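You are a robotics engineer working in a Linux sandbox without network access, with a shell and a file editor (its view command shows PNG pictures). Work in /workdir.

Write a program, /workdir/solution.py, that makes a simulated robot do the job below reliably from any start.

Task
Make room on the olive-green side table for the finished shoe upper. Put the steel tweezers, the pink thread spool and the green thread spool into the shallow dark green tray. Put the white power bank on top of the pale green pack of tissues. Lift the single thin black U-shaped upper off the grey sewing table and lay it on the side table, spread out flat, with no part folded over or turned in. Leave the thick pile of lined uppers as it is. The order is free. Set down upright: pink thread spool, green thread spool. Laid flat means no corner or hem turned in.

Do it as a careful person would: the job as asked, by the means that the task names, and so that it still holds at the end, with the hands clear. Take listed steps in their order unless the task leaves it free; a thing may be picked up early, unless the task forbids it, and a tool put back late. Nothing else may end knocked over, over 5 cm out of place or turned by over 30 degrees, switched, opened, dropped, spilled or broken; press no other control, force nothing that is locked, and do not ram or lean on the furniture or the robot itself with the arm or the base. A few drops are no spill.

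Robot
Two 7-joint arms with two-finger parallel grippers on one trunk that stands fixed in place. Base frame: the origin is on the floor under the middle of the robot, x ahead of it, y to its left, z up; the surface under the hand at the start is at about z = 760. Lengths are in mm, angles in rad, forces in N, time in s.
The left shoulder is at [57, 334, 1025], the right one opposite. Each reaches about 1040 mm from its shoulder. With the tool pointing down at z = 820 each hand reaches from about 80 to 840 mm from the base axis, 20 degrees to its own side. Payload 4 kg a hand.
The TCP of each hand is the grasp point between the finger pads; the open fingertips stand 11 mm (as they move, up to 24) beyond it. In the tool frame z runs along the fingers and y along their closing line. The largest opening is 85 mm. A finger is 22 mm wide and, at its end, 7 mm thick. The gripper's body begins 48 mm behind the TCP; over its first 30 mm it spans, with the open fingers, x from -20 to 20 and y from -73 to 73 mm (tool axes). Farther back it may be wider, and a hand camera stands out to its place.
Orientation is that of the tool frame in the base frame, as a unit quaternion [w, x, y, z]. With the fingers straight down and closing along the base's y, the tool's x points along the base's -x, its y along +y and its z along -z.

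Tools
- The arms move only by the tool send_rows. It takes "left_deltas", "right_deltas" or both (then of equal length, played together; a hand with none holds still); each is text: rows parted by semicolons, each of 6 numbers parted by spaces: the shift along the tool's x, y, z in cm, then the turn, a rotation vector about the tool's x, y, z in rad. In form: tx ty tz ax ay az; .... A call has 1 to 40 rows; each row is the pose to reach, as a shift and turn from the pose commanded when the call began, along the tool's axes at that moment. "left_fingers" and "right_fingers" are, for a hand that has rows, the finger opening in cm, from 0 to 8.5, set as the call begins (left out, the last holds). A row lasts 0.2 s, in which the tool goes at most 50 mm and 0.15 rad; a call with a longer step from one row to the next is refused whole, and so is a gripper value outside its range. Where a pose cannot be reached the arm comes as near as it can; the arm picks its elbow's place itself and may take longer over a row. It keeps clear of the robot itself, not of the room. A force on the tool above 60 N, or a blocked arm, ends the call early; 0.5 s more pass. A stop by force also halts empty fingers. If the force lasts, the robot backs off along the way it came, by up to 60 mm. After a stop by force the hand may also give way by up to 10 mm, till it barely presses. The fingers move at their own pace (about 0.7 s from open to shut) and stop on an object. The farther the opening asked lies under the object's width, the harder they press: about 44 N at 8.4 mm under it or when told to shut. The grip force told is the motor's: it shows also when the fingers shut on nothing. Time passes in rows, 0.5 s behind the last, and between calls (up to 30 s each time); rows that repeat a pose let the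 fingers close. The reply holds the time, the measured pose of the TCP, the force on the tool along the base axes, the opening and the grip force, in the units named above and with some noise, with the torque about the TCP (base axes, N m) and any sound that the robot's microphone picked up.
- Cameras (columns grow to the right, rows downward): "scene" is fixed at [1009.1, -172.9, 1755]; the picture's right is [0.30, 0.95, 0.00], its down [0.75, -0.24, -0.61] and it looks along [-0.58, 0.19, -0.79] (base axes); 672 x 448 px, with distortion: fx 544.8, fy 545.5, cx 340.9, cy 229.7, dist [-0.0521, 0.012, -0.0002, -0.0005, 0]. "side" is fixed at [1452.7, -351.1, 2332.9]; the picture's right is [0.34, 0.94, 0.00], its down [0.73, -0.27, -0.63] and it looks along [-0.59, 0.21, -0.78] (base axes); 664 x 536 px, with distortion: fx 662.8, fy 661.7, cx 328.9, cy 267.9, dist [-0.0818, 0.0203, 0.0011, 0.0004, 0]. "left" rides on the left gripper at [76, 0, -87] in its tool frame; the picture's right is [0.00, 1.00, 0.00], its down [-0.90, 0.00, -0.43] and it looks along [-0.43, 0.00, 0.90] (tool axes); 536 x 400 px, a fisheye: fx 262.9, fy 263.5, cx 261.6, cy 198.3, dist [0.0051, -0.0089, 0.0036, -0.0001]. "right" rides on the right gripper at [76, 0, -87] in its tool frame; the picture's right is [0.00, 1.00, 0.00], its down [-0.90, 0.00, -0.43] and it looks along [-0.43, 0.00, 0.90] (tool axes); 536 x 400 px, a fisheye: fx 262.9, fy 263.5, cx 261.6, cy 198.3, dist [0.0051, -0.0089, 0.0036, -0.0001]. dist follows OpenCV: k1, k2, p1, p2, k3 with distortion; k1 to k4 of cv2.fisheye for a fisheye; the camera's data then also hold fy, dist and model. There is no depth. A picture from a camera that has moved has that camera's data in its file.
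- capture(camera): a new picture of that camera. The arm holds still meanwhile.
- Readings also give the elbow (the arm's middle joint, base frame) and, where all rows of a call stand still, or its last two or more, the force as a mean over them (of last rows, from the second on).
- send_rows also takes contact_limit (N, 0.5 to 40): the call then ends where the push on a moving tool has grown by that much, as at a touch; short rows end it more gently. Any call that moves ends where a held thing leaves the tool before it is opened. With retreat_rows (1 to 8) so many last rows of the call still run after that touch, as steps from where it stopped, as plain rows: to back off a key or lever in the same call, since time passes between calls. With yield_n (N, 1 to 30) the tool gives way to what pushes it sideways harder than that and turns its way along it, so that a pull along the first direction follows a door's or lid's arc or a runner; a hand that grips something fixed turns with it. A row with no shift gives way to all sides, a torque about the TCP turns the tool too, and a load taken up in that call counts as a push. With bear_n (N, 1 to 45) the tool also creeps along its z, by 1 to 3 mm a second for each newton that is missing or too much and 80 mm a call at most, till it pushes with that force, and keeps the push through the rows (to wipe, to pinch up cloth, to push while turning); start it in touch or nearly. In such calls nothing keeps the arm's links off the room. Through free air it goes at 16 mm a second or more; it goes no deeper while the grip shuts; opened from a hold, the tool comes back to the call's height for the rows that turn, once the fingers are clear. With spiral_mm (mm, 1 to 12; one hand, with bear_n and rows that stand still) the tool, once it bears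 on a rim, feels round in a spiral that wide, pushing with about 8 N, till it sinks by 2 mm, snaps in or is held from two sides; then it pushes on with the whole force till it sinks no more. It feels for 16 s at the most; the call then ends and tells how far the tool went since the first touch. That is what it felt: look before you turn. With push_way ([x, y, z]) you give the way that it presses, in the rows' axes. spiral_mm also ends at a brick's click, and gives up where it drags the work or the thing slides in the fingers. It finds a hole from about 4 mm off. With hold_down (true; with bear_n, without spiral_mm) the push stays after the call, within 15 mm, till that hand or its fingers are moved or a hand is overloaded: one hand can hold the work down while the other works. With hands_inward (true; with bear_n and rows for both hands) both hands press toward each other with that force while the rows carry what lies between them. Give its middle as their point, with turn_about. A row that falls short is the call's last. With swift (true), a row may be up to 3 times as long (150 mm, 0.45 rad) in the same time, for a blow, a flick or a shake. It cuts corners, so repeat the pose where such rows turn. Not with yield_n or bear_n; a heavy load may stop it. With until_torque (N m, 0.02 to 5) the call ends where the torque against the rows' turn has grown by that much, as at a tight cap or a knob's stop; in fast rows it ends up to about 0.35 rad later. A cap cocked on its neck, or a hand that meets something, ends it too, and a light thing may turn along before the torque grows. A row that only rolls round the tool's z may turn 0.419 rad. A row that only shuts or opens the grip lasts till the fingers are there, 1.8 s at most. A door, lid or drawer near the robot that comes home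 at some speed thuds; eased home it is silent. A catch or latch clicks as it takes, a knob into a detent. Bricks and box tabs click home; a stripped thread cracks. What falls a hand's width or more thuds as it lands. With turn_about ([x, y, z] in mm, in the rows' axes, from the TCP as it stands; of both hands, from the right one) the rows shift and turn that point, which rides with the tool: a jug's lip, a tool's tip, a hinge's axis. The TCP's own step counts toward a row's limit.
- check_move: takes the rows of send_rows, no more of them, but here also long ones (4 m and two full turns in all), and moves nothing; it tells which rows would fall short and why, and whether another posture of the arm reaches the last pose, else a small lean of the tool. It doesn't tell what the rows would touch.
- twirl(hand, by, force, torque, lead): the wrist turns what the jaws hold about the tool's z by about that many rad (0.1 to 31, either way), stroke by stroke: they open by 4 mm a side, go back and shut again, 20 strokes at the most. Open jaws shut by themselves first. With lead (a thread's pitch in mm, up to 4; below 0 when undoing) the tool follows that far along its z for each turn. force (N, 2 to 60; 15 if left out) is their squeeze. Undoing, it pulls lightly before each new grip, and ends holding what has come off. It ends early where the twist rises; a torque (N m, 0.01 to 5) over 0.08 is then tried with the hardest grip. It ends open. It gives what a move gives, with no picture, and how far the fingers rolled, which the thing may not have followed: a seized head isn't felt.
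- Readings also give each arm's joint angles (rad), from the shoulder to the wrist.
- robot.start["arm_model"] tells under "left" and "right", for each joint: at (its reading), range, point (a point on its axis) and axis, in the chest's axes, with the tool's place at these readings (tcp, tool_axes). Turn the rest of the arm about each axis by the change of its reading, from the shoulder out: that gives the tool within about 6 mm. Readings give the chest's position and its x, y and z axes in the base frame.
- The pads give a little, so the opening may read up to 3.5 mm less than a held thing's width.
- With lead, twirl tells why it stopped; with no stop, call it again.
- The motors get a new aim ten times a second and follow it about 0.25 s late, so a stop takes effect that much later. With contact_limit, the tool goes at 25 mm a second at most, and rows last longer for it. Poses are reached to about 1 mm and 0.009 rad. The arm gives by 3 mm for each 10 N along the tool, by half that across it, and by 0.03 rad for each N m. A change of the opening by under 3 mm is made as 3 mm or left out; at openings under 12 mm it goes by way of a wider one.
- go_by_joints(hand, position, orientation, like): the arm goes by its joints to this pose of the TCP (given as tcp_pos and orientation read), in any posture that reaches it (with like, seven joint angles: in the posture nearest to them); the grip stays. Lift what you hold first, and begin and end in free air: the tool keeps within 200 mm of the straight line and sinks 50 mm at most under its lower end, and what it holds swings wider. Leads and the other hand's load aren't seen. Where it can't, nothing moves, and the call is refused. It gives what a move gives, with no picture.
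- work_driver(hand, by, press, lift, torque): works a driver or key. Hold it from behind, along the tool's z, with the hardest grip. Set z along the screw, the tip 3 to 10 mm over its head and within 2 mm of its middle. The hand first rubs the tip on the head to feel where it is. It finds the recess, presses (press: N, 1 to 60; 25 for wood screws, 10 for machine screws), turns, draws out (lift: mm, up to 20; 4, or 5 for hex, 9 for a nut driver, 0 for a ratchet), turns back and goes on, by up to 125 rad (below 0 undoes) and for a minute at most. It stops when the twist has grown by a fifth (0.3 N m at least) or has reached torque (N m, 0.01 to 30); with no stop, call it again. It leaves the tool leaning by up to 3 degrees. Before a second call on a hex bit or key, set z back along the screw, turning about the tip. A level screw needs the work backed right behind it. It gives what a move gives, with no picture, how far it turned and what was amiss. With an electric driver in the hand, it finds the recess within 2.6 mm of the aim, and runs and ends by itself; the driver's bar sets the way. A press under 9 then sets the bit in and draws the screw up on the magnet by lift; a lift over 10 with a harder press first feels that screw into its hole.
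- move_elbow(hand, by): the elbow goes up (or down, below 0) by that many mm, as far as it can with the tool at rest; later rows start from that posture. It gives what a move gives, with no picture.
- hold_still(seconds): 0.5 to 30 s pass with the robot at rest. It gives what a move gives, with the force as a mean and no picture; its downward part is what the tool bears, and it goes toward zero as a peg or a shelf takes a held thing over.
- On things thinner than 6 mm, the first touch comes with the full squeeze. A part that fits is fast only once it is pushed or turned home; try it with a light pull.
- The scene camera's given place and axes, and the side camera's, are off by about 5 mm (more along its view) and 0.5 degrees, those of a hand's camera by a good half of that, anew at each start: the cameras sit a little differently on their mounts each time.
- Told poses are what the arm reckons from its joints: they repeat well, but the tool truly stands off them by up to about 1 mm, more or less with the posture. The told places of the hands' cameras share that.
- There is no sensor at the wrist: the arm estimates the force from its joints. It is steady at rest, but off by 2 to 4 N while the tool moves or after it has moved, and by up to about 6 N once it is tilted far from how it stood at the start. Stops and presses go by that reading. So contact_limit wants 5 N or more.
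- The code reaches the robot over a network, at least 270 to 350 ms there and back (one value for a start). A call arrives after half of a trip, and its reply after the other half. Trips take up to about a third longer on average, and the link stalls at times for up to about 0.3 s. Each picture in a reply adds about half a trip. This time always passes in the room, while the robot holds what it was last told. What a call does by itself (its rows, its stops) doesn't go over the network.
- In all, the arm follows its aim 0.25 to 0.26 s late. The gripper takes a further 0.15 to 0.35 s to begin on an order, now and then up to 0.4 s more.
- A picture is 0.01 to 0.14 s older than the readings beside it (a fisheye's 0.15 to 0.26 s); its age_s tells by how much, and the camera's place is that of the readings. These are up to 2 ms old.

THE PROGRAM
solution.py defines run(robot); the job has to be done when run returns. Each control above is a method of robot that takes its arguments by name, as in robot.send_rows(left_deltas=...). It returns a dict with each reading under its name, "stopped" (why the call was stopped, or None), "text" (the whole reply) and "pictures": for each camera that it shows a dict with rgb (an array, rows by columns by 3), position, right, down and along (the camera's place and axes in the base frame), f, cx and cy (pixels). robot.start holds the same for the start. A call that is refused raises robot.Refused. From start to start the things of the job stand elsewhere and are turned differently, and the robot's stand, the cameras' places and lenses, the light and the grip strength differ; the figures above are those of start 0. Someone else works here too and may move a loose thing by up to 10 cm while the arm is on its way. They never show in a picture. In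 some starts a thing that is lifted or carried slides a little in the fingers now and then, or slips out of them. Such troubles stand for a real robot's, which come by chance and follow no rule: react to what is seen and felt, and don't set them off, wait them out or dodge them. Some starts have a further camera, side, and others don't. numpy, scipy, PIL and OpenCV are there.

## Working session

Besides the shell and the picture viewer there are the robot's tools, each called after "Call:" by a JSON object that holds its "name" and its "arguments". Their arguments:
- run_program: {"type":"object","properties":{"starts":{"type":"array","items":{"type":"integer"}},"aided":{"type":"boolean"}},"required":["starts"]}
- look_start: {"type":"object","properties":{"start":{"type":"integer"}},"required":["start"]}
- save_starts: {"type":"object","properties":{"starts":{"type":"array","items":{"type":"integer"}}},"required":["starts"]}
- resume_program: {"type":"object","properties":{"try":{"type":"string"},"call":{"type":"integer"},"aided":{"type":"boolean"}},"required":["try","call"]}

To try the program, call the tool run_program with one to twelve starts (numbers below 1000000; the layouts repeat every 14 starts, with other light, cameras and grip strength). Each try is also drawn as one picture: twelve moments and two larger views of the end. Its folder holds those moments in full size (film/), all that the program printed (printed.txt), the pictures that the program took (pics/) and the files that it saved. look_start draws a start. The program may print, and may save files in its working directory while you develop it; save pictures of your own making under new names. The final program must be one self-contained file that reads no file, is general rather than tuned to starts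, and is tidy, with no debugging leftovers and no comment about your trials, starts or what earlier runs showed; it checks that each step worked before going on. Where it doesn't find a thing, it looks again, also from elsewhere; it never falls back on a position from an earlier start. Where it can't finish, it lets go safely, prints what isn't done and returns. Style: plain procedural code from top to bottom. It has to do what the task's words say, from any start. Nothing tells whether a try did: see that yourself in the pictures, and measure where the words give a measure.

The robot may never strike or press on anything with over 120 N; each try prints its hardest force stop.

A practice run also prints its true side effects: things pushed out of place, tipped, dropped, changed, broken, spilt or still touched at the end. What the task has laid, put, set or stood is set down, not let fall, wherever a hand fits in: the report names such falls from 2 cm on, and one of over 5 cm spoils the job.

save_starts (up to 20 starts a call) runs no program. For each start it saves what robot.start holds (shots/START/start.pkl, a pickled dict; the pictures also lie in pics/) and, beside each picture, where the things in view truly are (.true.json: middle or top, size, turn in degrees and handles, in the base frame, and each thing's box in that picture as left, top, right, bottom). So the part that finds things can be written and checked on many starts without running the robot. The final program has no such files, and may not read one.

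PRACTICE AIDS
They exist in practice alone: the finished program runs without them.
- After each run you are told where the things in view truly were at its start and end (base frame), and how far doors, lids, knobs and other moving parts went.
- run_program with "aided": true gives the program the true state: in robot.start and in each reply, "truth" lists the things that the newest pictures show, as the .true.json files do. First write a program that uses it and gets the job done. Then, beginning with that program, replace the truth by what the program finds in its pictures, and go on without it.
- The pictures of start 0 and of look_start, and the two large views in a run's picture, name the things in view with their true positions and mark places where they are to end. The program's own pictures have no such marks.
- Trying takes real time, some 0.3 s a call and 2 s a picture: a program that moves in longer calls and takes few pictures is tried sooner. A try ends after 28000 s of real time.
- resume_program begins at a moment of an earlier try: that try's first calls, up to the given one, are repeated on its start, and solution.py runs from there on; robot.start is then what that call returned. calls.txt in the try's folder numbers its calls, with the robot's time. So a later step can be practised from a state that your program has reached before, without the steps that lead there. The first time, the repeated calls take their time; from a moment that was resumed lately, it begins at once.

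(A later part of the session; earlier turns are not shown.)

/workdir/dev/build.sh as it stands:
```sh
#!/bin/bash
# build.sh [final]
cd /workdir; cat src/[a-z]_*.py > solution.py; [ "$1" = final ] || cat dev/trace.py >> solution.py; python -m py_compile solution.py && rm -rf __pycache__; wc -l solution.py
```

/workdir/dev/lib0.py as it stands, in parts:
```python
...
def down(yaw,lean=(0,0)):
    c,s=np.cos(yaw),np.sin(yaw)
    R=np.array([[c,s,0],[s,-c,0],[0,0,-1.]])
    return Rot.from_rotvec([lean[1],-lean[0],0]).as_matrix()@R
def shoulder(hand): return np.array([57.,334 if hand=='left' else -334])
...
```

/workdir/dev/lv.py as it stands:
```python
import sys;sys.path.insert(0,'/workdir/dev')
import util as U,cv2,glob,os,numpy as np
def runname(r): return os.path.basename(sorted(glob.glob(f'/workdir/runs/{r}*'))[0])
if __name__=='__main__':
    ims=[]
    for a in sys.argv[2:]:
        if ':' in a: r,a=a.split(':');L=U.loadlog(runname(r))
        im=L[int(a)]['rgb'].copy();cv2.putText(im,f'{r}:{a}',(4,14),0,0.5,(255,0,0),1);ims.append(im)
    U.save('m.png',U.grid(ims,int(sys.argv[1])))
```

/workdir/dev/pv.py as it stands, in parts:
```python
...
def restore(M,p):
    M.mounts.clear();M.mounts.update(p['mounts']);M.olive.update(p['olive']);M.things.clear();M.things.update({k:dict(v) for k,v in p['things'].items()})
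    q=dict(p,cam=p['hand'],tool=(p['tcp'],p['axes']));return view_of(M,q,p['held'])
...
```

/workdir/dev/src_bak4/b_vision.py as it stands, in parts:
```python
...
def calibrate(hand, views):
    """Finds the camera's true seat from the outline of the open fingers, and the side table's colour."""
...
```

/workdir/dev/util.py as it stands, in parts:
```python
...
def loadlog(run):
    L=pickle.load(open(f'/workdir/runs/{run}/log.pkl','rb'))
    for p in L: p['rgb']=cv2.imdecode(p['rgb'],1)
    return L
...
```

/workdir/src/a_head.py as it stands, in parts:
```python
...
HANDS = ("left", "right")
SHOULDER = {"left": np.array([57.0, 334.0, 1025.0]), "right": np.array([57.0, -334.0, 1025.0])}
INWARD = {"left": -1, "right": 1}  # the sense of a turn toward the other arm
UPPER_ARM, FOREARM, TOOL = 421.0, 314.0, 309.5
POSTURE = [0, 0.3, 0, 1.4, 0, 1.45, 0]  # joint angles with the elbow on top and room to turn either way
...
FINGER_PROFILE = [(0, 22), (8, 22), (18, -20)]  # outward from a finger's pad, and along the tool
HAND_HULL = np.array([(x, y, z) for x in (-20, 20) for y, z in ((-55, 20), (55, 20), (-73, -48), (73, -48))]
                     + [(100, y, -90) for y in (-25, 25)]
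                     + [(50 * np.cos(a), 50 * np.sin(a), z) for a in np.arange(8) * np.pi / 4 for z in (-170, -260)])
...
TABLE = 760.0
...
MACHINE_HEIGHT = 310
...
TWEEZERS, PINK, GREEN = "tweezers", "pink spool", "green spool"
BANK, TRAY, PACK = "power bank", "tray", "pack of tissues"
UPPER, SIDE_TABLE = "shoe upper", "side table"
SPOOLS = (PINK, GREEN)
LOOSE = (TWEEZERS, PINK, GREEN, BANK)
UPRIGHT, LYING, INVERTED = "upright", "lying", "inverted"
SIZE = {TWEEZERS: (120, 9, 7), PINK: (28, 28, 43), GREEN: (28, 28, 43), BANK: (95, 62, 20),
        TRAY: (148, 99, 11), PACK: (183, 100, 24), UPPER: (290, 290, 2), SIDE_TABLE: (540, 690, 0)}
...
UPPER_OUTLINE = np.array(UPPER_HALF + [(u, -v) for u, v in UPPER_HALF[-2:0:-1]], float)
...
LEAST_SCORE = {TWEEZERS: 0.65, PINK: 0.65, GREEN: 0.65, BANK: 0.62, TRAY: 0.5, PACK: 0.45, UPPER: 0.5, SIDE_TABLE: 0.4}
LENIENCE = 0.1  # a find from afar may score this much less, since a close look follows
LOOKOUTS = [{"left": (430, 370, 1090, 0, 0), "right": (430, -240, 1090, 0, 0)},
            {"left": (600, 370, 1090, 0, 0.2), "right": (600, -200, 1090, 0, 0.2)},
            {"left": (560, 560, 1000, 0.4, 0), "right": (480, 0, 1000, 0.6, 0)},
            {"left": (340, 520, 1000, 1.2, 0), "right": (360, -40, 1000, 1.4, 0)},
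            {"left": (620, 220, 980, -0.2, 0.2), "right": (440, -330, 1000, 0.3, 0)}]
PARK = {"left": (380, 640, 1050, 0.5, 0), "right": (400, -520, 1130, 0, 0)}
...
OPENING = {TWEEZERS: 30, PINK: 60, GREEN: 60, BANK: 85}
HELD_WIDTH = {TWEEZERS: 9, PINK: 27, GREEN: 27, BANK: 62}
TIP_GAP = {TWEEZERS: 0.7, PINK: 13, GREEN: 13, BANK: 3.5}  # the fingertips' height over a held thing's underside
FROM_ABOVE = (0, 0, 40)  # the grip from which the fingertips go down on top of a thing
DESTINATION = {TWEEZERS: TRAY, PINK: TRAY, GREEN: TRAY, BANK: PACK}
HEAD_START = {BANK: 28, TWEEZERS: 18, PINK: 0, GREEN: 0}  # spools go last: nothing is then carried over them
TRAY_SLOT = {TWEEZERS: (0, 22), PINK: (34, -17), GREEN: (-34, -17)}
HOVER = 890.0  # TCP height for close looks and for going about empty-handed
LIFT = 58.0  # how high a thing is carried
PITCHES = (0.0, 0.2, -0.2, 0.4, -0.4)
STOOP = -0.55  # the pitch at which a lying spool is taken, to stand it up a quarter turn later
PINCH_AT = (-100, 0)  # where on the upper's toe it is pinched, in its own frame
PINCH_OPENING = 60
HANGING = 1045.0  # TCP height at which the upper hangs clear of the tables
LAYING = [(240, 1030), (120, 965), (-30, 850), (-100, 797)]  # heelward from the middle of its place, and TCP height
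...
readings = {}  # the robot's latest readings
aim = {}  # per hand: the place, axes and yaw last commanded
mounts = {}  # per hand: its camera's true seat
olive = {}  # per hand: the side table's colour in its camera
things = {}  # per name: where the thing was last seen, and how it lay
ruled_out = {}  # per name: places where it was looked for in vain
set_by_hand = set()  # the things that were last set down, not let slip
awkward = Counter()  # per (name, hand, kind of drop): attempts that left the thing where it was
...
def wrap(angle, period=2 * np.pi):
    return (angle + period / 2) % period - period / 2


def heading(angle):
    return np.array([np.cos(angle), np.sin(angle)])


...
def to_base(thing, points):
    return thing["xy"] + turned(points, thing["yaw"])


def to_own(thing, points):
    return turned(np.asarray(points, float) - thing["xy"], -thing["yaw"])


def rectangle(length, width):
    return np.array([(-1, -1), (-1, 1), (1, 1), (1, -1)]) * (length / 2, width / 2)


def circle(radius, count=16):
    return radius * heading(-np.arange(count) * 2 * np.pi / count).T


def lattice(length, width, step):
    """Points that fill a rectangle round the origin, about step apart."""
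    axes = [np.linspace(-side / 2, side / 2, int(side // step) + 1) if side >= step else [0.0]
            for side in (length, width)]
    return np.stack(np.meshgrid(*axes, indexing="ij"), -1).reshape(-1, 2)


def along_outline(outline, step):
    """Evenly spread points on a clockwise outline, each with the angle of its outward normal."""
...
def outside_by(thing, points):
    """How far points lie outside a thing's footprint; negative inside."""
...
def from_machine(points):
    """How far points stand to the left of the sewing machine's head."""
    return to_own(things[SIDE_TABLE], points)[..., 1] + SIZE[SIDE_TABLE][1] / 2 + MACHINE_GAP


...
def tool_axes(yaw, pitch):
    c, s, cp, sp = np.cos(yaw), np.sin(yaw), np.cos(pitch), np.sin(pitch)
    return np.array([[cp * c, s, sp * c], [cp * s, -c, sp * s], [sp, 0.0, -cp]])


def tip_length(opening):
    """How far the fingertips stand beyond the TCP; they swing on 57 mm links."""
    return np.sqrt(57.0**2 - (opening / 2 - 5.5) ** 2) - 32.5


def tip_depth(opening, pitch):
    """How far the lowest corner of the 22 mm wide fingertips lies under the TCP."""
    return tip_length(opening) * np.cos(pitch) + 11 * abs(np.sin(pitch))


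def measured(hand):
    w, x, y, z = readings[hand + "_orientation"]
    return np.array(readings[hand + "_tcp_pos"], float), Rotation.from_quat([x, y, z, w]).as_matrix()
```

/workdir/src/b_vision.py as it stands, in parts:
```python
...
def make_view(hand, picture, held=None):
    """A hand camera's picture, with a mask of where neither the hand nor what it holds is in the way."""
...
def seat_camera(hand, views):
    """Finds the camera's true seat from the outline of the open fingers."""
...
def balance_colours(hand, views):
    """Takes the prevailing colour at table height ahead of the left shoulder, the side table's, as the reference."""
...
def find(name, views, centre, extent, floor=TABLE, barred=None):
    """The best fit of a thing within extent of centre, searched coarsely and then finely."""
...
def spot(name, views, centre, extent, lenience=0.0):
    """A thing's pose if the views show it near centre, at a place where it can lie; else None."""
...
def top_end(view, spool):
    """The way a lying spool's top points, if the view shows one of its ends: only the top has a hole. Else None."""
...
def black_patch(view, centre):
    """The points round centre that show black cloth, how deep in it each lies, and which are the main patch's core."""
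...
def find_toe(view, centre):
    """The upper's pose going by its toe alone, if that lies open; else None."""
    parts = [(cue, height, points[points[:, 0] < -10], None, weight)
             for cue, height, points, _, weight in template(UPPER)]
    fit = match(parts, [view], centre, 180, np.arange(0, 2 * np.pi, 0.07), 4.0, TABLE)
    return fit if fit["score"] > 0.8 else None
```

```bash
cd /workdir && cat > src/c_motion.py <<'EOF'


# ---------------------------------------------------------------- moving

def bearing(hand, point):
    return np.arctan2(point[1] - SHOULDER[hand][1], point[0] - SHOULDER[hand][0])


def pose_of(hand):
    """The pose last commanded, with its yaw wound as the wrist is."""
    place, axes, about = aim[hand]
    yaw = about + wrap(np.arctan2(axes[0, 1], -axes[1, 1]) - about)
    return np.r_[place, yaw, np.arctan2(axes[2, 0], -axes[2, 2])]


def at_height(pose, z):
    return np.r_[pose[:2], z, pose[3:]]


def at_least(pose, z):
    return at_height(pose, max(pose[2], z))


def raised(pose, by):
    return at_height(pose, pose[2] + by)


def wrist_of(hand, pose):
    """Where the wrist is, from the shoulder."""
    return pose[:3] - TOOL * tool_axes(*pose[3:])[:, 2] - SHOULDER[hand]


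def reach_margin(hand, pose):
    """Roughly how many mm a pose lies inside what the arm's length, its wrist joints and the other arm allow."""
    arm = wrist_of(hand, pose)
    span = np.linalg.norm(arm)
    other_shoulder = SHOULDER[hand][:2] * (1, -1)
    apart = min(np.linalg.norm(point - other_shoulder) for point in (pose[:2], SHOULDER[hand][:2] + arm[:2]))
    margin = min(span - 255, 730 - span, apart - 235)
    if margin < 0:
        return margin
    slope = np.arcsin(arm[2] / span) - np.arccos((FOREARM**2 + span**2 - UPPER_ARM**2) / (2 * FOREARM * span))
    azimuth = np.arctan2(arm[1], arm[0])
    bend = np.arccos(tool_axes(*pose[3:])[:, 2] @ np.r_[heading(azimuth) * np.cos(slope), np.sin(slope)])
    return min(margin, 300 * (1.98 - bend), 300 * (2.4 - abs(pose[3] - azimuth)))


def machine_margin(pose):
    """How far the hand, its camera and the wrist stay from the sewing machine."""
    points = pose[:3] + HAND_HULL @ tool_axes(*pose[3:]).T
    low = points[:, 2] < TABLE + MACHINE_HEIGHT
    return from_machine(points[low, :2]).min() if low.any() and SIDE_TABLE in things else np.inf


def fingers(hand, opening):
    """The argument of send_rows that sets an opening in mm; None keeps the last."""
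    return {} if opening is None else {hand + "_fingers": float(np.clip(opening, 0, 85)) / 10}


def delta_to(hand, pose):
    """The row that takes a hand from its commanded pose to another."""
    place, axes, _ = aim[hand]
    return np.r_[axes.T @ (pose[:3] - place) / 10, Rotation.from_matrix(axes.T @ tool_axes(*pose[3:])).as_rotvec()]


def update_aim(hand, goal):
    """Reckons the commanded pose after a call: between goal and reading where they agree, else the reading."""
    place, axes = measured(hand)
    if not readings["stopped"] and np.linalg.norm(place - goal[:3]) < 4:
        place = (place + goal[:3]) / 2
    wanted = tool_axes(*goal[3:])
    lag = Rotation.from_matrix(wanted.T @ axes).as_rotvec()
    if np.linalg.norm(lag) < 0.02:
        axes = wanted @ Rotation.from_rotvec(0.4 * lag).as_matrix()
    aim[hand] = place, axes, goal[3]


def send(robot, rows, opening=None, **options):
    """Plays the poses given for each hand as one call; gives why it was stopped, or None."""
    deltas = {hand: [delta_to(hand, pose) for pose in poses] for hand, poses in rows.items()}
    first_rows = np.array([each[0] for each in deltas.values()])
    lead = 1 + int(max(np.linalg.norm(first_rows[:, :3], axis=1).max() / 4.6,
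                       np.linalg.norm(first_rows[:, 3:], axis=1).max() / 0.135))
    for hand, (first, *rest) in deltas.items():
        played = [first * (k + 1) / lead for k in range(lead)] + rest
        options[hand + "_deltas"] = "; ".join(" ".join(f"{value:.4f}" for value in delta) for delta in played)
        options.update(fingers(hand, opening))
    readings.update(robot.send_rows(**options))
    for hand, poses in rows.items():
        update_aim(hand, poses[-1])
    return readings["stopped"]


def stay(robot, hand, rows, opening=None, **options):
    """Rows that stand still, to work the fingers or to bear down."""
    options[hand + "_deltas"] = "; ".join(["0 0 0 0 0 0"] * rows)
    readings.update(robot.send_rows(**options, **fingers(hand, opening)))
    if "bear_n" in options or readings["stopped"]:
        aim[hand] = *measured(hand), aim[hand][2]


def straighten(robot, hand, pose):
    """Brings an arm to a pose in the plain posture that the reckoning of its reach assumes."""
    x, y, z, w = Rotation.from_matrix(tool_axes(*pose[3:])).as_quat()
    try:
        readings.update(robot.go_by_joints(hand=hand, position=list(pose[:3]), orientation=[w, x, y, z], like=POSTURE))
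    except robot.Refused as refusal:
        print(f"The {hand} arm keeps its posture: {refusal}")
    place, axes = measured(hand)
    aim[hand] = place, axes, bearing(hand, place) + readings[hand + "_joint angles"][6] * INWARD[hand]


def short_by(rows):
    """How far, in mm at the hand's length, the hands stand off their last rows."""
    return max(np.linalg.norm((pose_of(hand) - poses[-1]) * (1, 1, 1, 150, 150)) for hand, poses in rows.items())


def move(robot, ways, step=42.0, opening=None):
    """Takes each hand through its waypoints at step mm a row, easing in and out; gives why it ended early, or None."""
    paths = {hand: np.array([pose_of(hand), *way], float) for hand, way in ways.items()}
    legs = np.diff(list(paths.values()), axis=1)
    lengths = np.maximum(np.linalg.norm(legs[..., :3], axis=2) / step, np.linalg.norm(legs[..., 3:], axis=2) / 0.12)
    marks = np.r_[0, np.cumsum(lengths.max(0) + 1e-3)]
    pace = np.r_[0.35, 0.7, np.ones(max(int(np.ceil(marks[-1])) - 2, 0)), 0.7, 0.35]
    times = np.cumsum(pace) / pace.sum() * marks[-1]
    rows = {hand: np.array([np.interp(times, marks, column) for column in path.T]).T for hand, path in paths.items()}
    for first in range(0, len(times), 22):
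        part = {hand: poses[first:first + 22] for hand, poses in rows.items()}
        stopped = send(robot, part, opening)
        if not stopped and 4 < short_by(part) < 30:
            stopped = send(robot, {hand: [poses[-1]] * 2 for hand, poses in part.items()})
        if stopped or short_by(part) > 10:
            return stopped or "fell short"
    return None


def route(hand, goal, height=HOVER):
    """Waypoints to goal that cross at height or above, and keep off the shoulder and the sewing machine."""
    way = np.linspace(at_least(pose_of(hand), height), at_least(goal, height), 9)
    out = np.array([wrist_of(hand, pose)[:2] for pose in way])
    radius = np.linalg.norm(out, axis=1)
    way[:, :2] += out * np.maximum(min(radius[0], radius[-1], 330) / radius - 1, 0)[:, None]
    for pose in way[1:-1]:
        pose[1] += max(0, 15 - machine_margin(pose))
    return [*way, goal]


def travel(robot, hand, goal, step=42.0, opening=None, height=HOVER):
    return move(robot, {hand: route(hand, goal, height)}, step, opening)


def park(robot, hands):
    away = [hand for hand in hands if np.linalg.norm(pose_of(hand)[:3] - PARK[hand][:3]) > 20]
    if away:
        move(robot, {hand: route(hand, PARK[hand]) for hand in away}, opening=85)


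def untwist(robot, hand):
    """Takes an empty hand up and back to the plain posture, if its wrist has flipped or its elbow has swung aside."""
    _, _, swing, _, roll, bend, _ = readings[hand + "_joint angles"]
    if bend < 0.2 or max(abs(swing), abs(roll)) > 1.5:
        move(robot, {hand: [at_least(pose_of(hand), 1000)]})
        straighten(robot, hand, LOOKOUTS[0][hand])


def make_way_for(robot, hand):
    """Readies an arm for work, with the other one parked."""
    for each in HANDS:
        untwist(robot, each)
    park(robot, [other for other in HANDS if other != hand])


def lower(robot, hand, expected, lowest):
    """Goes straight down, slowly from just over the expected height on; tells whether the hand met something."""
    pose = pose_of(hand)
    slow = min(pose[2], expected + 9)
    heights = np.r_[np.arange(pose[2], slow, -5)[1:], np.arange(slow, lowest, -2), lowest]
    for first in range(0, len(heights), 36):
        if send(robot, {hand: [at_height(pose, z) for z in heights[first:first + 36]]}, contact_limit=6):
            return True
    return False


def ease_off(robot, hand):
    """The first lift after bearing down, in a call of its own since the arm was pressing deeper than it stood."""
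    send(robot, {hand: [raised(pose_of(hand), by) for by in (5, 12, 22, 32, 40)]})
EOF
cat > src/d_plan.py <<'EOF'


# ---------------------------------------------------------------- looking for things

def look(robot, hand, held=None):
    return make_view(hand, robot.capture(camera=hand)["pictures"][hand], held)


def note(fit):
    """Records a thing's pose, if there is one; a thing that looks the same half a turn round keeps the nearer yaw."""
    if fit is None:
        return
    if fit["name"] in things and fit["name"] != UPPER:
        before = things[fit["name"]]["yaw"]
        fit["yaw"] = before + wrap(fit["yaw"] - before, np.pi)
    things[fit["name"]] = fit


def refresh(name, view):
    """Looks for a thing round where it was; gives how far off it is now, or None if it is not to be seen."""
    before = things[name]
    fit = spot(name, [view], before["xy"], 130)
    if fit is None:
        return None
    moved = np.linalg.norm(fit["xy"] - before["xy"])
    if fit["stance"] == LYING:
        top = top_end(view, fit)
        fit["top"] = before.get("top") if top is None and moved < 20 else top
    load = [things[other] for other in LOOSE if DESTINATION[other] == name and in_place(other)]
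    note(fit)
    if moved > 12:
        for thing in load:
            thing.update(xy=to_base(fit, to_own(before, thing["xy"])), yaw=thing["yaw"] + fit["yaw"] - before["yaw"])
    return moved


def lose(name):
    """Forgets a thing that is not where it was thought to be, and rules that place out for the next searches."""
    ruled_out[name] = ruled_out.get(name, [])[-1:] + [things.pop(name)["xy"]]


def overlook(hand, xy, z):
    """A pose at height z from which the hand's camera has the place xy in the middle of its clear view."""
    ahead = bearing(hand, xy)
    poses = [np.r_[xy - 1.3 * (z - TABLE) * pitch * heading(ahead), z, ahead, pitch]
             for pitch in (0.2, 0, 0.35, -0.2, 0.5, -0.4)]
    return max(poses, key=lambda pose: min(reach_margin(hand, pose), machine_margin(pose), 15))


def look_round(robot, lookouts):
    move(robot, {hand: route(hand, lookouts[hand]) for hand in HANDS}, opening=85)
    return [look(robot, hand) for hand in HANDS]


def survey(robot):
    """The first look over both tables: sets the cameras up and finds the things; tells whether the side table shows."""
    first = {hand: make_view(hand, robot.start["pictures"][hand]) for hand in HANDS}
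    for hand in HANDS:
        straighten(robot, hand, LOOKOUTS[0][hand])
    views = look_round(robot, LOOKOUTS[0]) + look_round(robot, LOOKOUTS[1])
    for hand in HANDS:
        own = [first[hand]] + [view for view in views if view["hand"] == hand]
        seat_camera(hand, own)
        balance_colours(hand, own)
    further = LOOKOUTS[2:]
    while True:
        table = find(SIDE_TABLE, views, SHOULDER["left"][:2] + (463, 6), 160)
        if table["score"] > LEAST_SCORE[SIDE_TABLE]:
            break
        if not further:
            return False
        views += look_round(robot, further.pop(0))
    note(table)
    for name in (TRAY, PACK, UPPER) + LOOSE:
        centre = table["xy"] if name in LOOSE else to_base(table, (0, -620))
        note(spot(name, views, centre, (280, 350), LENIENCE))
    return True


def search(robot, names):
    """Looks over both tables from one pair of lookouts after another till all the named things are found."""
    views = look_round(robot, LOOKOUTS[0])
    for lookouts in LOOKOUTS[1:]:
        views = views[-2:] + look_round(robot, lookouts)
        for name in names:
            if name not in things:
                note(spot(name, views, to_base(things[SIDE_TABLE], (0, -260)), (280, 610), LENIENCE))
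        if all(name in things for name in names):
            return
    ruled_out.clear()


# ---------------------------------------------------------------- planning

def in_place(name):
    if name not in things or name not in set_by_hand or DESTINATION[name] not in things:
        return False
    thing, holder = things[name], things[DESTINATION[name]]
    if name == BANK:
        return thing["floor"] > TABLE and outside_by(holder, thing["xy"]) < -28
    if name == TWEEZERS:
        return outside_by(holder, to_base(thing, [(-56, 0), (56, 0)])).max() < -2
    return thing["stance"] == UPRIGHT and outside_by(holder, thing["xy"]) < -18


def room_at(points, *ignored):
    """The least distance from the points to any thing on the tables."""
    others = [thing for name, thing in things.items() if name != SIDE_TABLE and name not in ignored]
    return min([outside_by(thing, points).min() for thing in others], default=np.inf)


def best_of(options):
    """Of options that begin with their merit, the best; None if there is none."""
    return max(filter(None, options), key=lambda option: option[0], default=None)


def rated(hand, pose, name, merit, floor=TABLE):
    """A pose with its merit for reach, ease of the wrist and room round the hand; None if it can't be taken."""
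    margin = min(reach_margin(hand, pose), reach_margin(hand, at_height(pose, HOVER)), machine_margin(pose))
    if margin < 0:
        return None
    tips = [(x, side * (OPENING[name] / 2 + y), z) for x in (-12, 0, 12) for side in (-1, 1) for y, z in FINGER_PROFILE]
    points = pose[:3] + np.vstack([tips, HAND_HULL[HAND_HULL[:, 2] < 0]]) @ tool_axes(*pose[3:]).T
    rooms = {}
    for other, thing in things.items():
        top = thing["floor"] + SIZE[other][2]
        low = points[:, 2] < top + 8
        if other in LOOSE + (PACK,) and other != name and top > floor and low.any():
            rooms[other] = outside_by(thing, points[low, :2]).min()
    if rooms.get(PACK, np.inf) < 1:
        return None
    room = min(rooms.values(), default=np.inf)
    twist = abs(pose[3] - bearing(hand, pose)) + abs(pose[3] - pose_of(hand)[3])
    return merit + min(margin, 40) / 4 + 1.5 * min(room, 15) + 6 * min(room - 4, 0) - 2 * twist, pose


def usual_grip(thing):
    """How a thing is held: the shift along it, the turn from its length, and the fingertips' height over its floor."""
    return 0, 0, TIP_GAP[thing["name"]] if thing["stance"] == UPRIGHT else 3


def makeshift_grips(thing):
    """Grips that lift a thing away from the tray's rim: the tweezers off their middle, the others higher up."""
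    if thing["name"] == TWEEZERS:
        return [(offset, 0, TIP_GAP[TWEEZERS]) for offset in (-40, -20, 20, 40)]
    return [(0, np.pi / 2 if thing["stance"] == LYING else 0, SIZE[TRAY][2] + 2)]


def catches_rim(thing, grip):
    """Whether fingers that close with this grip would sweep across the tray's rim."""
    offset, _, gap = grip
    if TRAY not in things or thing["floor"] + gap >= TABLE + SIZE[TRAY][2]:
        return False
    span = OPENING[thing["name"]] + 14
    sweep = to_base(thing, lattice(span if thing["stance"] == INVERTED else 30, span, 6) + (offset, 0))
    depth = outside_by(things[TRAY], sweep)
    return depth.min() < 3 and depth.max() > -3


def best_pose(hand, pitch, thing, merit=0.0, grip=None):
    """The best pose of a hand at a given pitch on a thing as it lies, or is to lie, with its merit."""
    name = thing["name"]
    offset, turn, gap = grip or usual_grip(thing)
    ahead = bearing(hand, thing["xy"])
    turns = wrap(thing["yaw"] + turn + np.array([0, np.pi]) - ahead)
    if name in SPOOLS and thing["stance"] != LYING:
        turns = np.arange(-8, 9) * 0.26
    if pitch == STOOP and thing.get("top") is not None:
        turns = turns[np.cos(ahead + turns - thing["top"]) > 0]
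    xy = to_base(thing, (offset, 0))
    z = thing["floor"] + gap + tip_depth(HELD_WIDTH[name], pitch)
    forward = 7 if pitch == STOOP else 0
    merit -= 20 * abs(pitch) + abs(offset) / 4
    return best_of(rated(hand, np.r_[xy + forward * heading(yaw), z, yaw, pitch], name, merit, thing["floor"])
                   for yaw in ahead + turns)


def placed(name, own, turn, floor):
    """A thing as it would lie at a point and turn in its destination's own frame."""
    holder = things[DESTINATION[name]]
    return {"name": name, "stance": UPRIGHT, "xy": to_base(holder, own), "yaw": holder["yaw"] + turn, "floor": floor}


def final_drop(name, hand, pitch):
    """The best pose at which to set a thing down on the pack or in the tray, with its merit."""
    options = []
    if name == BANK:
        for own, (turn, cost) in product(lattice(20, 20, 10), ((0, 0), (np.pi / 2, 5), (0.6, 8), (-0.6, 8))):
            goal = placed(name, own, turn, TABLE + SIZE[PACK][2])
            options.append(best_pose(hand, pitch, goal, -np.hypot(*own) / 2 - cost))
        return best_of(options)
    slots, outline = (lattice(0, 48, 8), lattice(120, 9, 8)) if name == TWEEZERS else (lattice(88, 40, 10), circle(14))
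    for slot in np.vstack([TRAY_SLOT[name], slots]):
        room = room_at(to_base(things[TRAY], slot + outline), name, TRAY, UPPER)
        options.append((2 * min(room - 16, 0) - np.hypot(*(slot - TRAY_SLOT[name])) / 4, slot))
    merit, slot = best_of(options)
    return best_pose(hand, pitch, placed(name, slot, 0, TABLE + 2), merit)


def free_spots(name):
    """Spots on the side table, best first, each with a merit for the room there and for both hands' reach."""
    spots = []
    for xy in to_base(things[SIDE_TABLE], lattice(320, 400, 40) - (0, 80)):
        spans = [np.linalg.norm(xy - SHOULDER[hand][:2]) for hand in HANDS]
        room = room_at(xy[None], name) - max(SIZE[name][:2]) / 2
        spots.append((min(room, 50) - 50 - max(max(spans) - 600, 0) / 4 - max(380 - min(spans), 0) / 4, xy))
    return sorted(spots, key=lambda option: -option[0])


def halfway_drop(name, hand, pitch):
    """The best pose at which to set a thing down as it is, where it is easy to take again."""
    merit, xy = free_spots(name)[0]
    righter = min(HANDS, key=lambda each: awkward[name, each, righting_drop])
    yaw = bearing(righter, xy) + 1.3 * INWARD[righter] if name in SPOOLS else 0.3
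    return best_pose(hand, pitch, dict(things[name], xy=xy, yaw=yaw, floor=TABLE, top=None), merit)


def righting_drop(name, hand, pitch):
    """The best pose at which to set a tipped spool down a quarter turn on, with the hand low and across the arm."""
    turns = np.array([0.9, 1.2, 1.5]) * INWARD[hand]
    return best_of(rated(hand, np.r_[xy - 15 * heading(yaw), TABLE + 28, yaw, pitch + np.pi / 2], name, merit)
                   for merit, xy in free_spots(name)[:12] for yaw in bearing(hand, xy) + turns)


def drag_end(name, hand, pitch):
    """The nearest pose to which to draw a thing by its top, so that a finger then fits between it and the pack."""
    if PACK not in things:
        return None
    thing = things[name]
    needed = to_base(thing, lattice(26, OPENING[name] + 20, 6))
    ways = np.vstack([circle(radius) for radius in range(12, 60, 6)])
    merit, way = best_of((3 * min(outside_by(things[PACK], needed + way).min() - 6, 0) - np.hypot(*way), way)
                         for way in ways)
    return best_pose(hand, pitch, dict(thing, xy=thing["xy"] + way), merit, FROM_ABOVE)


def best_plan(name):
    """The best way to bring a thing to its place, else a step nearer to it: (merit, hand, grasp, kind of drop)."""
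    thing = things[name]
    usual = [usual_grip(thing)]
    tiers = [(final_drop, PITCHES, usual) if thing["stance"] == UPRIGHT else (righting_drop, [STOOP], usual),
             (halfway_drop, PITCHES, usual),
             (halfway_drop, PITCHES, makeshift_grips(thing)),
             (drag_end, PITCHES, [FROM_ABOVE])]
    for kind, pitches, grips in tiers:
        options = []
        for hand, pitch, grip in product(HANDS, pitches, grips):
            failures = awkward[name, hand, kind]
            if failures >= 2 or catches_rim(thing, grip):
                continue
            grasp = best_pose(hand, pitch, thing, grip=grip)
            drop = grasp and kind(name, hand, pitch)
            if drop:
                way = min(np.linalg.norm(grasp[1][:2] - pose_of(hand)[:2]), 100)
                options.append((grasp[0] + drop[0] - way / 25 - 25 * failures, hand, grasp[1], kind))
        if options:
            return best_of(options)
    return None
EOF
cat > src/e_job.py <<'EOF'


# ---------------------------------------------------------------- the small things

def holds(hand, name):
    return 0.4 * HELD_WIDTH[name] < readings[hand + "_width"] < max(SIZE[name][1:]) + 6


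def held_block(name):
    """Corners of a box round a held thing, in the tool frame."""
    length, width, height = SIZE[name]
    bottom = tip_length(HELD_WIDTH[name]) + TIP_GAP[name]
    return [(x, y, z) for x, y in rectangle(length + 14, width + 8) for z in (bottom + 3, bottom - height - 4)]


def close_look(robot, hand, name):
    """Looks for a thing under the hand, if need be from another side too; gives the view that shows it, or None."""
    view = look(robot, hand)
    if refresh(name, view) is not None:
        return view
    pose = pose_of(hand)
    yaw = pose[3] + np.copysign(1.2, bearing(hand, pose) - pose[3])
    travel(robot, hand, np.r_[pose[:2], HOVER + 50, yaw, max(pose[4], 0)])
    view = look(robot, hand)
    return view if refresh(name, view) is not None else None


def stands_over(hand, grasp):
    """Whether the hand is over a grasp, and turned as that needs or else looking from the other side."""
    pose = pose_of(hand)
    off = np.abs(grasp - pose)
    return np.hypot(*off[:2]) < 15 and ((off[3] < 0.6 and off[4] < 0.1) or pose[2] > HOVER + 25)


def approach(robot, name):
    """Brings a hand over a thing till a close look agrees with the plan; gives that plan, or None."""
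    looked = None
    for _ in range(5):
        plan = best_plan(name)
        if plan is None:
            return None
        _, hand, grasp, kind = plan
        if looked == hand and stands_over(hand, grasp):
            return plan
        make_way_for(robot, hand)
        if travel(robot, hand, at_height(grasp, HOVER), opening=85):
            awkward[name, hand, kind] += 1
            park(robot, [hand])
            return None
        view, looked = close_look(robot, hand, name), hand
        if view is None:
            lose(name)
            return None
        for other in LOOSE:
            if other != name and other in things and np.linalg.norm(things[other]["xy"] - grasp[:2]) < 200:
                note(spot(other, [view], things[other]["xy"], 110, -LENIENCE))
    return None


def take(robot, hand, name, grasp):
    """Goes down round a thing, grips it and lifts it; tells whether it came along."""
    if move(robot, {hand: [at_height(grasp, HOVER - 10), raised(grasp, 50)]}, 25, OPENING[name]):
        return False
    if name == TWEEZERS:
        met = lower(robot, hand, grasp[2], grasp[2] - 6)  # so thin that the fingertips feel for the table
    else:
        met = lower(robot, hand, grasp[2] - 9, grasp[2])
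    if pose_of(hand)[2] > grasp[2] + (5 if name == BANK else 10):
        return False
    if met:
        send(robot, {hand: [raised(pose_of(hand), 1.5)] * 2})
    stay(robot, hand, 2, 0)
    if not holds(hand, name) or move(robot, {hand: [raised(pose_of(hand), LIFT)]}, 15):
        return False
    return holds(hand, name)


def carry_over(robot, hand, name, drop, level, rise=0, step=30):
    """Takes a held thing across at level, to rise over that above drop; tells whether it got there, still held."""
    return not travel(robot, hand, at_height(drop, level + rise), step, height=level) and holds(hand, name)


def carry(robot, hand, name, grasp, kind):
    """Carries a held thing over its place; gives the pose to set it down at, or None if it did not get there.

    The tray or the pack is looked for anew from over it. Where it can't be found, the thing is put by for now.
    """
    level, pitch = grasp[2] + LIFT, grasp[4]
    drop = kind(name, hand, pitch)
    if kind is final_drop:
        for rise in (0, 60, 60, 100):
            if not drop:
                break
            if not carry_over(robot, hand, name, drop[1], level, rise):
                return None
            moved = refresh(DESTINATION[name], look(robot, hand, held_block(name)))
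            drop = final_drop(name, hand, pitch)
            if drop and moved is not None and moved < 12:
                return drop[1]
        drop = halfway_drop(name, hand, pitch)
    if drop and carry_over(robot, hand, name, drop[1], level):
        return drop[1]
    return None


def set_down(robot, hand, name, grasp, drop):
    """Takes a held thing over drop and lowers it till it stands; tells whether it did, still held."""
    if not carry_over(robot, hand, name, drop, grasp[2] + LIFT, step=20):
        return False
    return lower(robot, hand, drop[2], TABLE + 10) and holds(hand, name)


def transfer(robot, hand, name, grasp, kind):
    """Takes a thing, carries it and sets it down; puts it back if it can't be brought there."""
    drop = carry(robot, hand, name, grasp, kind) if take(robot, hand, name, grasp) else None
    if drop is not None and set_down(robot, hand, name, grasp, drop):
        set_by_hand.add(name)
        return
    stay(robot, hand, 2)
    if holds(hand, name):
        set_down(robot, hand, name, grasp, grasp)


def drag(robot, hand, name, start):
    """Bears down on a thing with the fingertips and draws it along the table."""
    end = drag_end(name, hand, start[4])[1]
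    if move(robot, {hand: [raised(start, 20)]}, 25, HELD_WIDTH[name] / 2):
        return
    if lower(robot, hand, start[2], start[2] - FROM_ABOVE[2]):
        way = np.r_[end[:2] - start[:2], 0, 0, 0]
        send(robot, {hand: [pose_of(hand) + share * way for share in np.linspace(0, 1, 16)]}, bear_n=8)
        ease_off(robot, hand)


def let_go(robot, hand, opening):
    """Opens the fingers, goes straight up and turns the camera to look down."""
    stay(robot, hand, 2, opening)
    pose = at_least(pose_of(hand), HOVER)
    move(robot, {hand: [pose]}, 20)
    move(robot, {hand: [np.r_[pose[:4], pose[4] if pose[4] < 0.5 else 0]]}, opening=85)


def shift(robot, name):
    """One attempt to bring a thing to its place, or nearer to it; ends with a look at where it came to lie."""
    plan = approach(robot, name)
    if plan is None:
        return
    _, hand, grasp, kind = plan
    set_by_hand.discard(name)
    if kind is drag_end:
        drag(robot, hand, name, grasp)
    else:
        transfer(robot, hand, name, grasp, kind)
    width = readings[hand + "_width"]
    let_go(robot, hand, max(HELD_WIDTH[name] + 16, width + 16 if holds(hand, name) else width))
    ruled_out.pop(name, None)
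    things[name].update(xy=pose_of(hand)[:2], top=None)
    view = close_look(robot, hand, name)
    if view is None:
        del things[name]
        return
    xy = things[name]["xy"]
    if name not in set_by_hand and np.linalg.norm(xy - grasp[:2]) < 15:
        awkward[name, hand, kind] += 1
    for holder in (TRAY, PACK):
        if holder in things and outside_by(things[holder], xy) < (0 if name in set_by_hand else 100):
            refresh(holder, view)


def clear_side_table(robot):
    """Shifts the small things, the most promising first, till each is in its place or has used up its attempts."""
    attempts = Counter()
    while True:
        waiting = [name for name in LOOSE if not in_place(name) and attempts[name] < 8]
        if not waiting:
            return
        needed = [DESTINATION[name] for name in waiting] + waiting
        missing = [name for name in (TRAY, PACK) + LOOSE if name in needed and name not in things]
        if missing:
            search(robot, missing)
        options = []
        for name in waiting:
            plan = best_plan(name) if name in things and DESTINATION[name] in things else None
            if plan:
                options.append((plan[0] + HEAD_START[name] - 5 * attempts[name], name))
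            else:
                attempts[name] += 4
        if options:
            name = best_of(options)[1]
            attempts[name] += 1
            shift(robot, name)


def inspect(robot, holder):
    """Looks over the tray or the pack anew, and forgets what is no longer to be seen there."""
    hand = min(HANDS, key=lambda each: np.linalg.norm(things[holder]["xy"] - SHOULDER[each][:2]))
    make_way_for(robot, hand)
    travel(robot, hand, overlook(hand, things[holder]["xy"], HOVER + 20), opening=85)
    view = close_look(robot, hand, holder)
    if view is None:
        del things[holder]
        return
    for name in LOOSE:
        if DESTINATION[name] == holder and name in things and refresh(name, view) is None:
            del things[name]


def put_down(robot, hand):
    """Sets down whatever the hand still holds, and takes the hand up and away from it."""
    if 1.5 < readings[hand + "_width"] < 70 and readings[hand + "_finger_force"] > 10:
        lower(robot, hand, TABLE + 60, TABLE + 15)
    let_go(robot, hand, 85)


# ---------------------------------------------------------------- the shoe upper

def upper_in_place():
    if UPPER not in things or not things[UPPER].get("flat"):
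        return False
    return outside_by(things[SIDE_TABLE], to_base(things[UPPER], UPPER_OUTLINE)).max() < -40


def examine_upper(robot):
    """Looks down on the upper and records its pose, whether it lies flat and its rim; tells whether it was seen."""
    make_way_for(robot, "left")
    for _ in range(3):
        centre = things[UPPER]["xy"]
        travel(robot, "left", overlook("left", centre, 1030), opening=85)
        view = look(robot, "left")
        points, depth, core = black_patch(view, centre)
        if core.sum() < 300:
            lose(UPPER)
            return False
        middle = points[core].mean(0)
        things[UPPER]["xy"] = middle
        if np.linalg.norm(middle - centre) < 35:
            break
    upper = find(UPPER, [view], middle, 60)
    outline = to_base(upper, along_outline(UPPER_OUTLINE, 4)[0])
    widest_gap = cKDTree(points).query(outline)[0].max()
    flat = upper["score"] > 0.8 and widest_gap < 20
    rim = points[core & (depth > min(32, depth[core].max() - 4))]
    if flat:
        things[UPPER] = dict(upper, flat=True, toe=upper, rim=rim)
    else:
        things[UPPER] = dict(upper, xy=middle, flat=False, toe=find_toe(view, middle), rim=rim)
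    return True


def pinch_plan(by_toe, attempt):
    """Where to pinch the upper so that the fold runs across it: (pose, the side that it will hang on), or None.

    With its toe hidden, it is taken at one far end or another, to hang out and show the toe the next time.
    """
    upper = things[UPPER]
    if by_toe:
        xy, onward = to_base(upper["toe"], PINCH_AT), upper["toe"]["yaw"]
    else:
        out = upper["rim"] - upper["xy"]
        far = np.argmax(np.linalg.norm(out, axis=1) + 0.4 * out @ heading(2.4 * attempt))
        xy, onward = upper["rim"][far], np.arctan2(-out[far, 1], -out[far, 0])
    ahead = bearing("left", xy)
    turns = {side: wrap(onward - side * np.pi / 2 - ahead) for side in (1, -1)}
    for pitch in (0, 0.1, -0.1, 0.2, -0.2, 0.3, -0.3, 0.4, -0.4, 0.5, -0.5):
        for side in sorted(turns, key=lambda each: abs(turns[each])):
            pose = np.r_[xy, TABLE + SIZE[UPPER][2] + tip_depth(PINCH_OPENING, pitch), ahead + turns[side], pitch]
            pose[:2] -= tip_length(PINCH_OPENING) * tool_axes(*pose[3:])[:2, 2]
            if min(reach_margin("left", pose), reach_margin("left", raised(pose, 60))) > 5:
                return pose, side
    return None


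def has_cloth():
    return 1.5 < readings["left_width"] < 20


def hanging_pose(pinch):
    """Where the pinched upper is lifted to: over its middle and toward the side table, within easy reach."""
    toward = things[SIDE_TABLE]["xy"] - pinch[:2]
    xy = 0.6 * pinch[:2] + 0.4 * things[UPPER]["xy"] + toward * min(120 / np.linalg.norm(toward), 1)
    out = np.clip(np.linalg.norm(xy - SHOULDER["left"][:2]), 330, 630)
    return np.r_[SHOULDER["left"][:2] + out * heading(bearing("left", xy)), HANGING, pinch[3], 0]


def pinch_up(robot, pinch):
    """Pinches a fold of the upper and lifts it till it hangs; tells whether it came along."""
    if travel(robot, "left", raised(pinch, 14), opening=PINCH_OPENING, height=pinch[2] + 60):
        return False
    if not lower(robot, "left", pinch[2], pinch[2] - 9):
        return False
    stay(robot, "left", 4, bear_n=10)
    stay(robot, "left", 8, 0, bear_n=10)
    ease_off(robot, "left")
    if not has_cloth() or move(robot, {"left": [hanging_pose(pinch)]}, 25):
        return False
    return has_cloth()


def lay_down(robot, side):
    """Trails the hanging upper onto the side table, far end first, and strokes the pinched fold open."""
    table = things[SIDE_TABLE]
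    way = [np.r_[to_base(table, (-15, 50 + side * offset)), z, table["yaw"], 0] for offset, z in LAYING]
    if travel(robot, "left", way[0], 25) or not has_cloth():
        return
    if move(robot, {"left": way[1:]}, 16) or not has_cloth():
        return
    lower(robot, "left", TABLE + 26, TABLE + 20)
    for opening in (None, 25, 45, 60, 75):
        stay(robot, "left", 3, opening, bear_n=6)
    ease_off(robot, "left")


def move_upper(robot):
    """Lays the upper on the side table, again and again till a look shows it flat there."""
    by_toe = 0  # pinches by the toe in a row
    for attempt in range(10):
        if UPPER not in things:
            search(robot, [UPPER])
        if UPPER not in things:
            return
        if not examine_upper(robot):
            continue
        if upper_in_place() or attempt == 9:
            return
        if things[UPPER]["flat"] or (things[UPPER]["toe"] and by_toe < 2):
            by_toe += 1
        else:
            by_toe = 0
        plan = pinch_plan(by_toe > 0, attempt)
        if plan is None:
            continue
        pinch, side = plan
        if pinch_up(robot, pinch):
            lay_down(robot, side)
            pose = pose_of("left")
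            things[UPPER].update(xy=pose[:2] + 100 * heading(pose[3] + side * np.pi / 2), flat=False)
        put_down(robot, "left")


# ---------------------------------------------------------------- the job

def side_table_clear():
    return all(outside_by(things[SIDE_TABLE], things[name]["xy"]) > 0 for name in LOOSE if name in things)


def undone():
    return [name for name in LOOSE if not in_place(name)] + ([] if upper_in_place() else [UPPER])


def work(robot):
    if not survey(robot):
        return
    for _ in range(3):
        awkward.clear()
        clear_side_table(robot)
        if side_table_clear():
            move_upper(robot)
        for holder in (PACK, TRAY):
            if holder in things:
                inspect(robot, holder)
        if not undone():
            return


def run(robot):
    readings.update(robot.start)
    try:
        work(robot)
    except robot.Refused as refusal:
        print("A call was refused:", refusal)
        for hand in HANDS:
            put_down(robot, hand)
    park(robot, HANDS)
    print("Not done: " + ", ".join(undone()) if undone() else "All done.")
EOF
sed -i 's/SHOULDER\["left"\]\[:2\] + (463, 6), 160)/(520, SHOULDER["left"][1]), 160)/' src/d_plan.py
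awk 'length>120 {print FILENAME":"FNR": "length}' src/*.py; dev/build.sh; cat dev/pv.py | head -30
```

```text
1408 solution.py
from vt import *
from lv import runname
ALL=('a_head','b_vision')
def restore(M,p):
    M.mounts.clear();M.mounts.update(p['mounts']);M.olive.update(p['olive']);M.things.clear();M.things.update({k:dict(v) for k,v in p['things'].items()})
    q=dict(p,cam=p['hand'],tool=(p['tcp'],p['axes']));return view_of(M,q,p['held'])
def parts(M,name,v,xy,floor=760.,ext=15):
    f=M.find(name,[v],xy,ext,floor);o=[]
    for part in M.template(name,f['stance']):
        g=M.match([part[:4]+(1.0,)],[v],f['xy'],(0,0),[f['yaw']],1.2,floor);o.append('%s%+.2f: %.2f/%.2f'%(part[0],part[4],g['score']*max(g['seen'],0.6)/max(g['seen'],1e-3),g['seen']))
    return '%s (%.0f,%.0f) yaw %.0f s%.2f v%.2f | '%(name[:6],*f['xy'],np.degrees(f['yaw']),f['score'],f['seen'])+'  '.join(o)
if __name__=='__main__':
    M=module(ALL);L=U.loadlog(runname('008'))
    for k,n,xy,fl in [(4,'tweezers',(340,95),760),(14,'tweezers',(340,95),760),(9,'tweezers',(340,95),760),(15,'pack of tissues',(370,-450),760),(16,'pack of tissues',(370,-450),760),(18,'pack of tissues',(370,-450),760),(19,'pack of tissues',(370,-450),760),(19,'power bank',(371,-450),784),(21,'power bank',(371,-450),784),(14,'power bank',(274,141),760)]:
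        v=restore(M,L[k]);print(k,parts(M,n,v,np.array(xy,float),fl))
    np.set_printoptions(precision=2)
    for k,xy,z in [(19,(371,-450),804),(19,(445,-480),784),(19,(440,-350),760),(14,(274,141),780),(14,(380,180),760),(15,(445,-420),784),(15,(440,-350),760),(21,(371,-450),804),(21,(440,-350),760),(21,(450,100),760)]:
        v=restore(M,L[k]);g=np.array(xy,float)+M.lattice(8,8,4).reshape(3,3,2);print(k,xy,M.top_view(v,g,z)[0].mean((0,1)))
    print(np.exp(M.olive['right'])-8)
```

```bash
cd /workdir/dev && cat > teq.py <<'EOF'
from pv import *
import types, glob, os
F=('a_head','b_vision','c_motion','d_plan','e_job')
def mod(d):
    M=types.ModuleType('M'); exec(''.join(open(f'/workdir/{d}/{f}.py').read() for f in F),M.__dict__); return M
A,B=mod('dev/src_bak4'),mod('src')
def same(a,b):
    if isinstance(a,dict): return isinstance(b,dict) and all(same(a[k],b[k]) for k in a)
    if isinstance(a,(tuple,list)): return b is not None and all(same(x,y) for x,y in zip(a,b))
    if callable(a): return a.__name__==b.__name__
    if a is None or isinstance(a,str): return a==b if not isinstance(b,(np.ndarray,tuple,dict)) else False
    return b is not None and np.allclose(a,b,atol=1e-4)
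n=bad=0; T=[0,0]
for run in sys.argv[1:]:
    L=U.loadlog(run)
    for k in range(4,len(L),3):
        p=L[k]; res=[]
        for i,M in enumerate((A,B)):
            v=restore(M,p); r={}; t=time.process_time()
            M.pose_of=lambda h,M=M:np.array(M.PARK[h],float)
            for name in list(M.things):
                if name!='side table' and np.linalg.norm(M.things[name]['xy']-v['tcp'][:2])<250:
                    r['spot '+name]=f=M.spot(name,[v],M.things[name]['xy'],130)
                    if f and f['stance']=='lying': r['top']=M.top_end(v,f)
                    if name=='shoe upper': r['toe']=M.find_toe(v,M.things[name]['xy'])
                if name in M.LOOSE: r['plan '+name]=M.best_plan(name)
            if M.things.get('shoe upper',{}).get('toe'): r['pinch']=M.pinch_plan(1,0); r['pinch2']=M.pinch_plan(0,1)
            res.append(r); T[i]+=time.process_time()-t
        for key in res[0]:
            n+=1
            if not same(res[0][key],res[1][key]): bad+=1; print(run,k,key,res[0][key],res[1][key])
    p=L[3]
    for M in (A,B):
        V=[restore(M,q) for q in L[:4]]; M.mounts.clear()
        for h in M.HANDS:
            own=[v for v in V if v['hand']==h]
            if M is A: M.calibrate(h,own)
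            else: M.seat_camera(h,own); M.balance_colours(h,own)
        print(M.mounts['left'],M.olive['right'],M.find('side table',V,(520,340),160))
print(n,bad,T)
EOF
ls ../runs | grep 021; python teq.py 021_start70 021_start76 021_start81 025_start83
```

```text
021_start70
021_start72
021_start73
021_start76
021_start77
021_start78
021_start81
021_start83
[ 75.5  -0.2 -81.5] [5.1 5.  4.8] {'xy': array([488. , 351.2]), 'yaw': np.float64(0.0), 'score': 0.7729886653137468, 'seen': np.float64(0.9721972406745039), 'name': 'side table', 'stance': 'upright', 'floor': 760.0}
[ 75.5  -0.2 -81.5] [5.1 5.  4.8] {'xy': array([488. , 351.2]), 'yaw': np.float64(0.0), 'score': 0.7729886653137468, 'seen': np.float64(0.9721972406745039), 'name': 'side table', 'stance': 'upright', 'floor': 760.0}
[ 80.2  -2.8 -93.5] [5.1 5.1 5. ] {'xy': array([488., 300.]), 'yaw': np.float64(0.0), 'score': 0.7880511113060101, 'seen': np.float64(0.9640623403168134), 'name': 'side table', 'stance': 'upright', 'floor': 760.0}
[ 80.2  -2.8 -93.5] [5.1 5.1 5. ] {'xy': array([488., 300.]), 'yaw': np.float64(0.0), 'score': 0.7880511113060101, 'seen': np.float64(0.9640623403168134), 'name': 'side table', 'stance': 'upright', 'floor': 760.0}
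[ 81.    0.5 -93. ] [5.1 5.  4.9] {'xy': array([584. , 351.2]), 'yaw': np.float64(0.0), 'score': 0.8398985266685466, 'seen': np.float64(1.0000000000000024), 'name': 'side table', 'stance': 'upright', 'floor': 760.0}
[ 81.    0.5 -93. ] [5.1 5.  4.9] {'xy': array([584. , 351.2]), 'yaw': np.float64(0.0), 'score': 0.8398985266685466, 'seen': np.float64(1.0000000000000024), 'name': 'side table', 'stance': 'upright', 'floor': 760.0}
[ 77.8   1.2 -84.8] [5.1 5.1 5. ] {'xy': array([539.2, 351.2]), 'yaw': np.float64(0.0), 'score': 0.748927950859068, 'seen': np.float64(1.0000000000000024), 'name': 'side table', 'stance': 'upright', 'floor': 760.0}
[ 77.8   1.2 -84.8] [5.1 5.1 5. ] {'xy': array([539.2, 351.2]), 'yaw': np.float64(0.0), 'score': 0.748927950859068, 'seen': np.float64(1.0000000000000024), 'name': 'side table', 'stance': 'upright', 'floor': 760.0}
198 0 [25.194091181000005, 25.704826508000007]
```

```bash
cd /workdir && cp -r src dev/src_bak5
```

```text
(no output)
```

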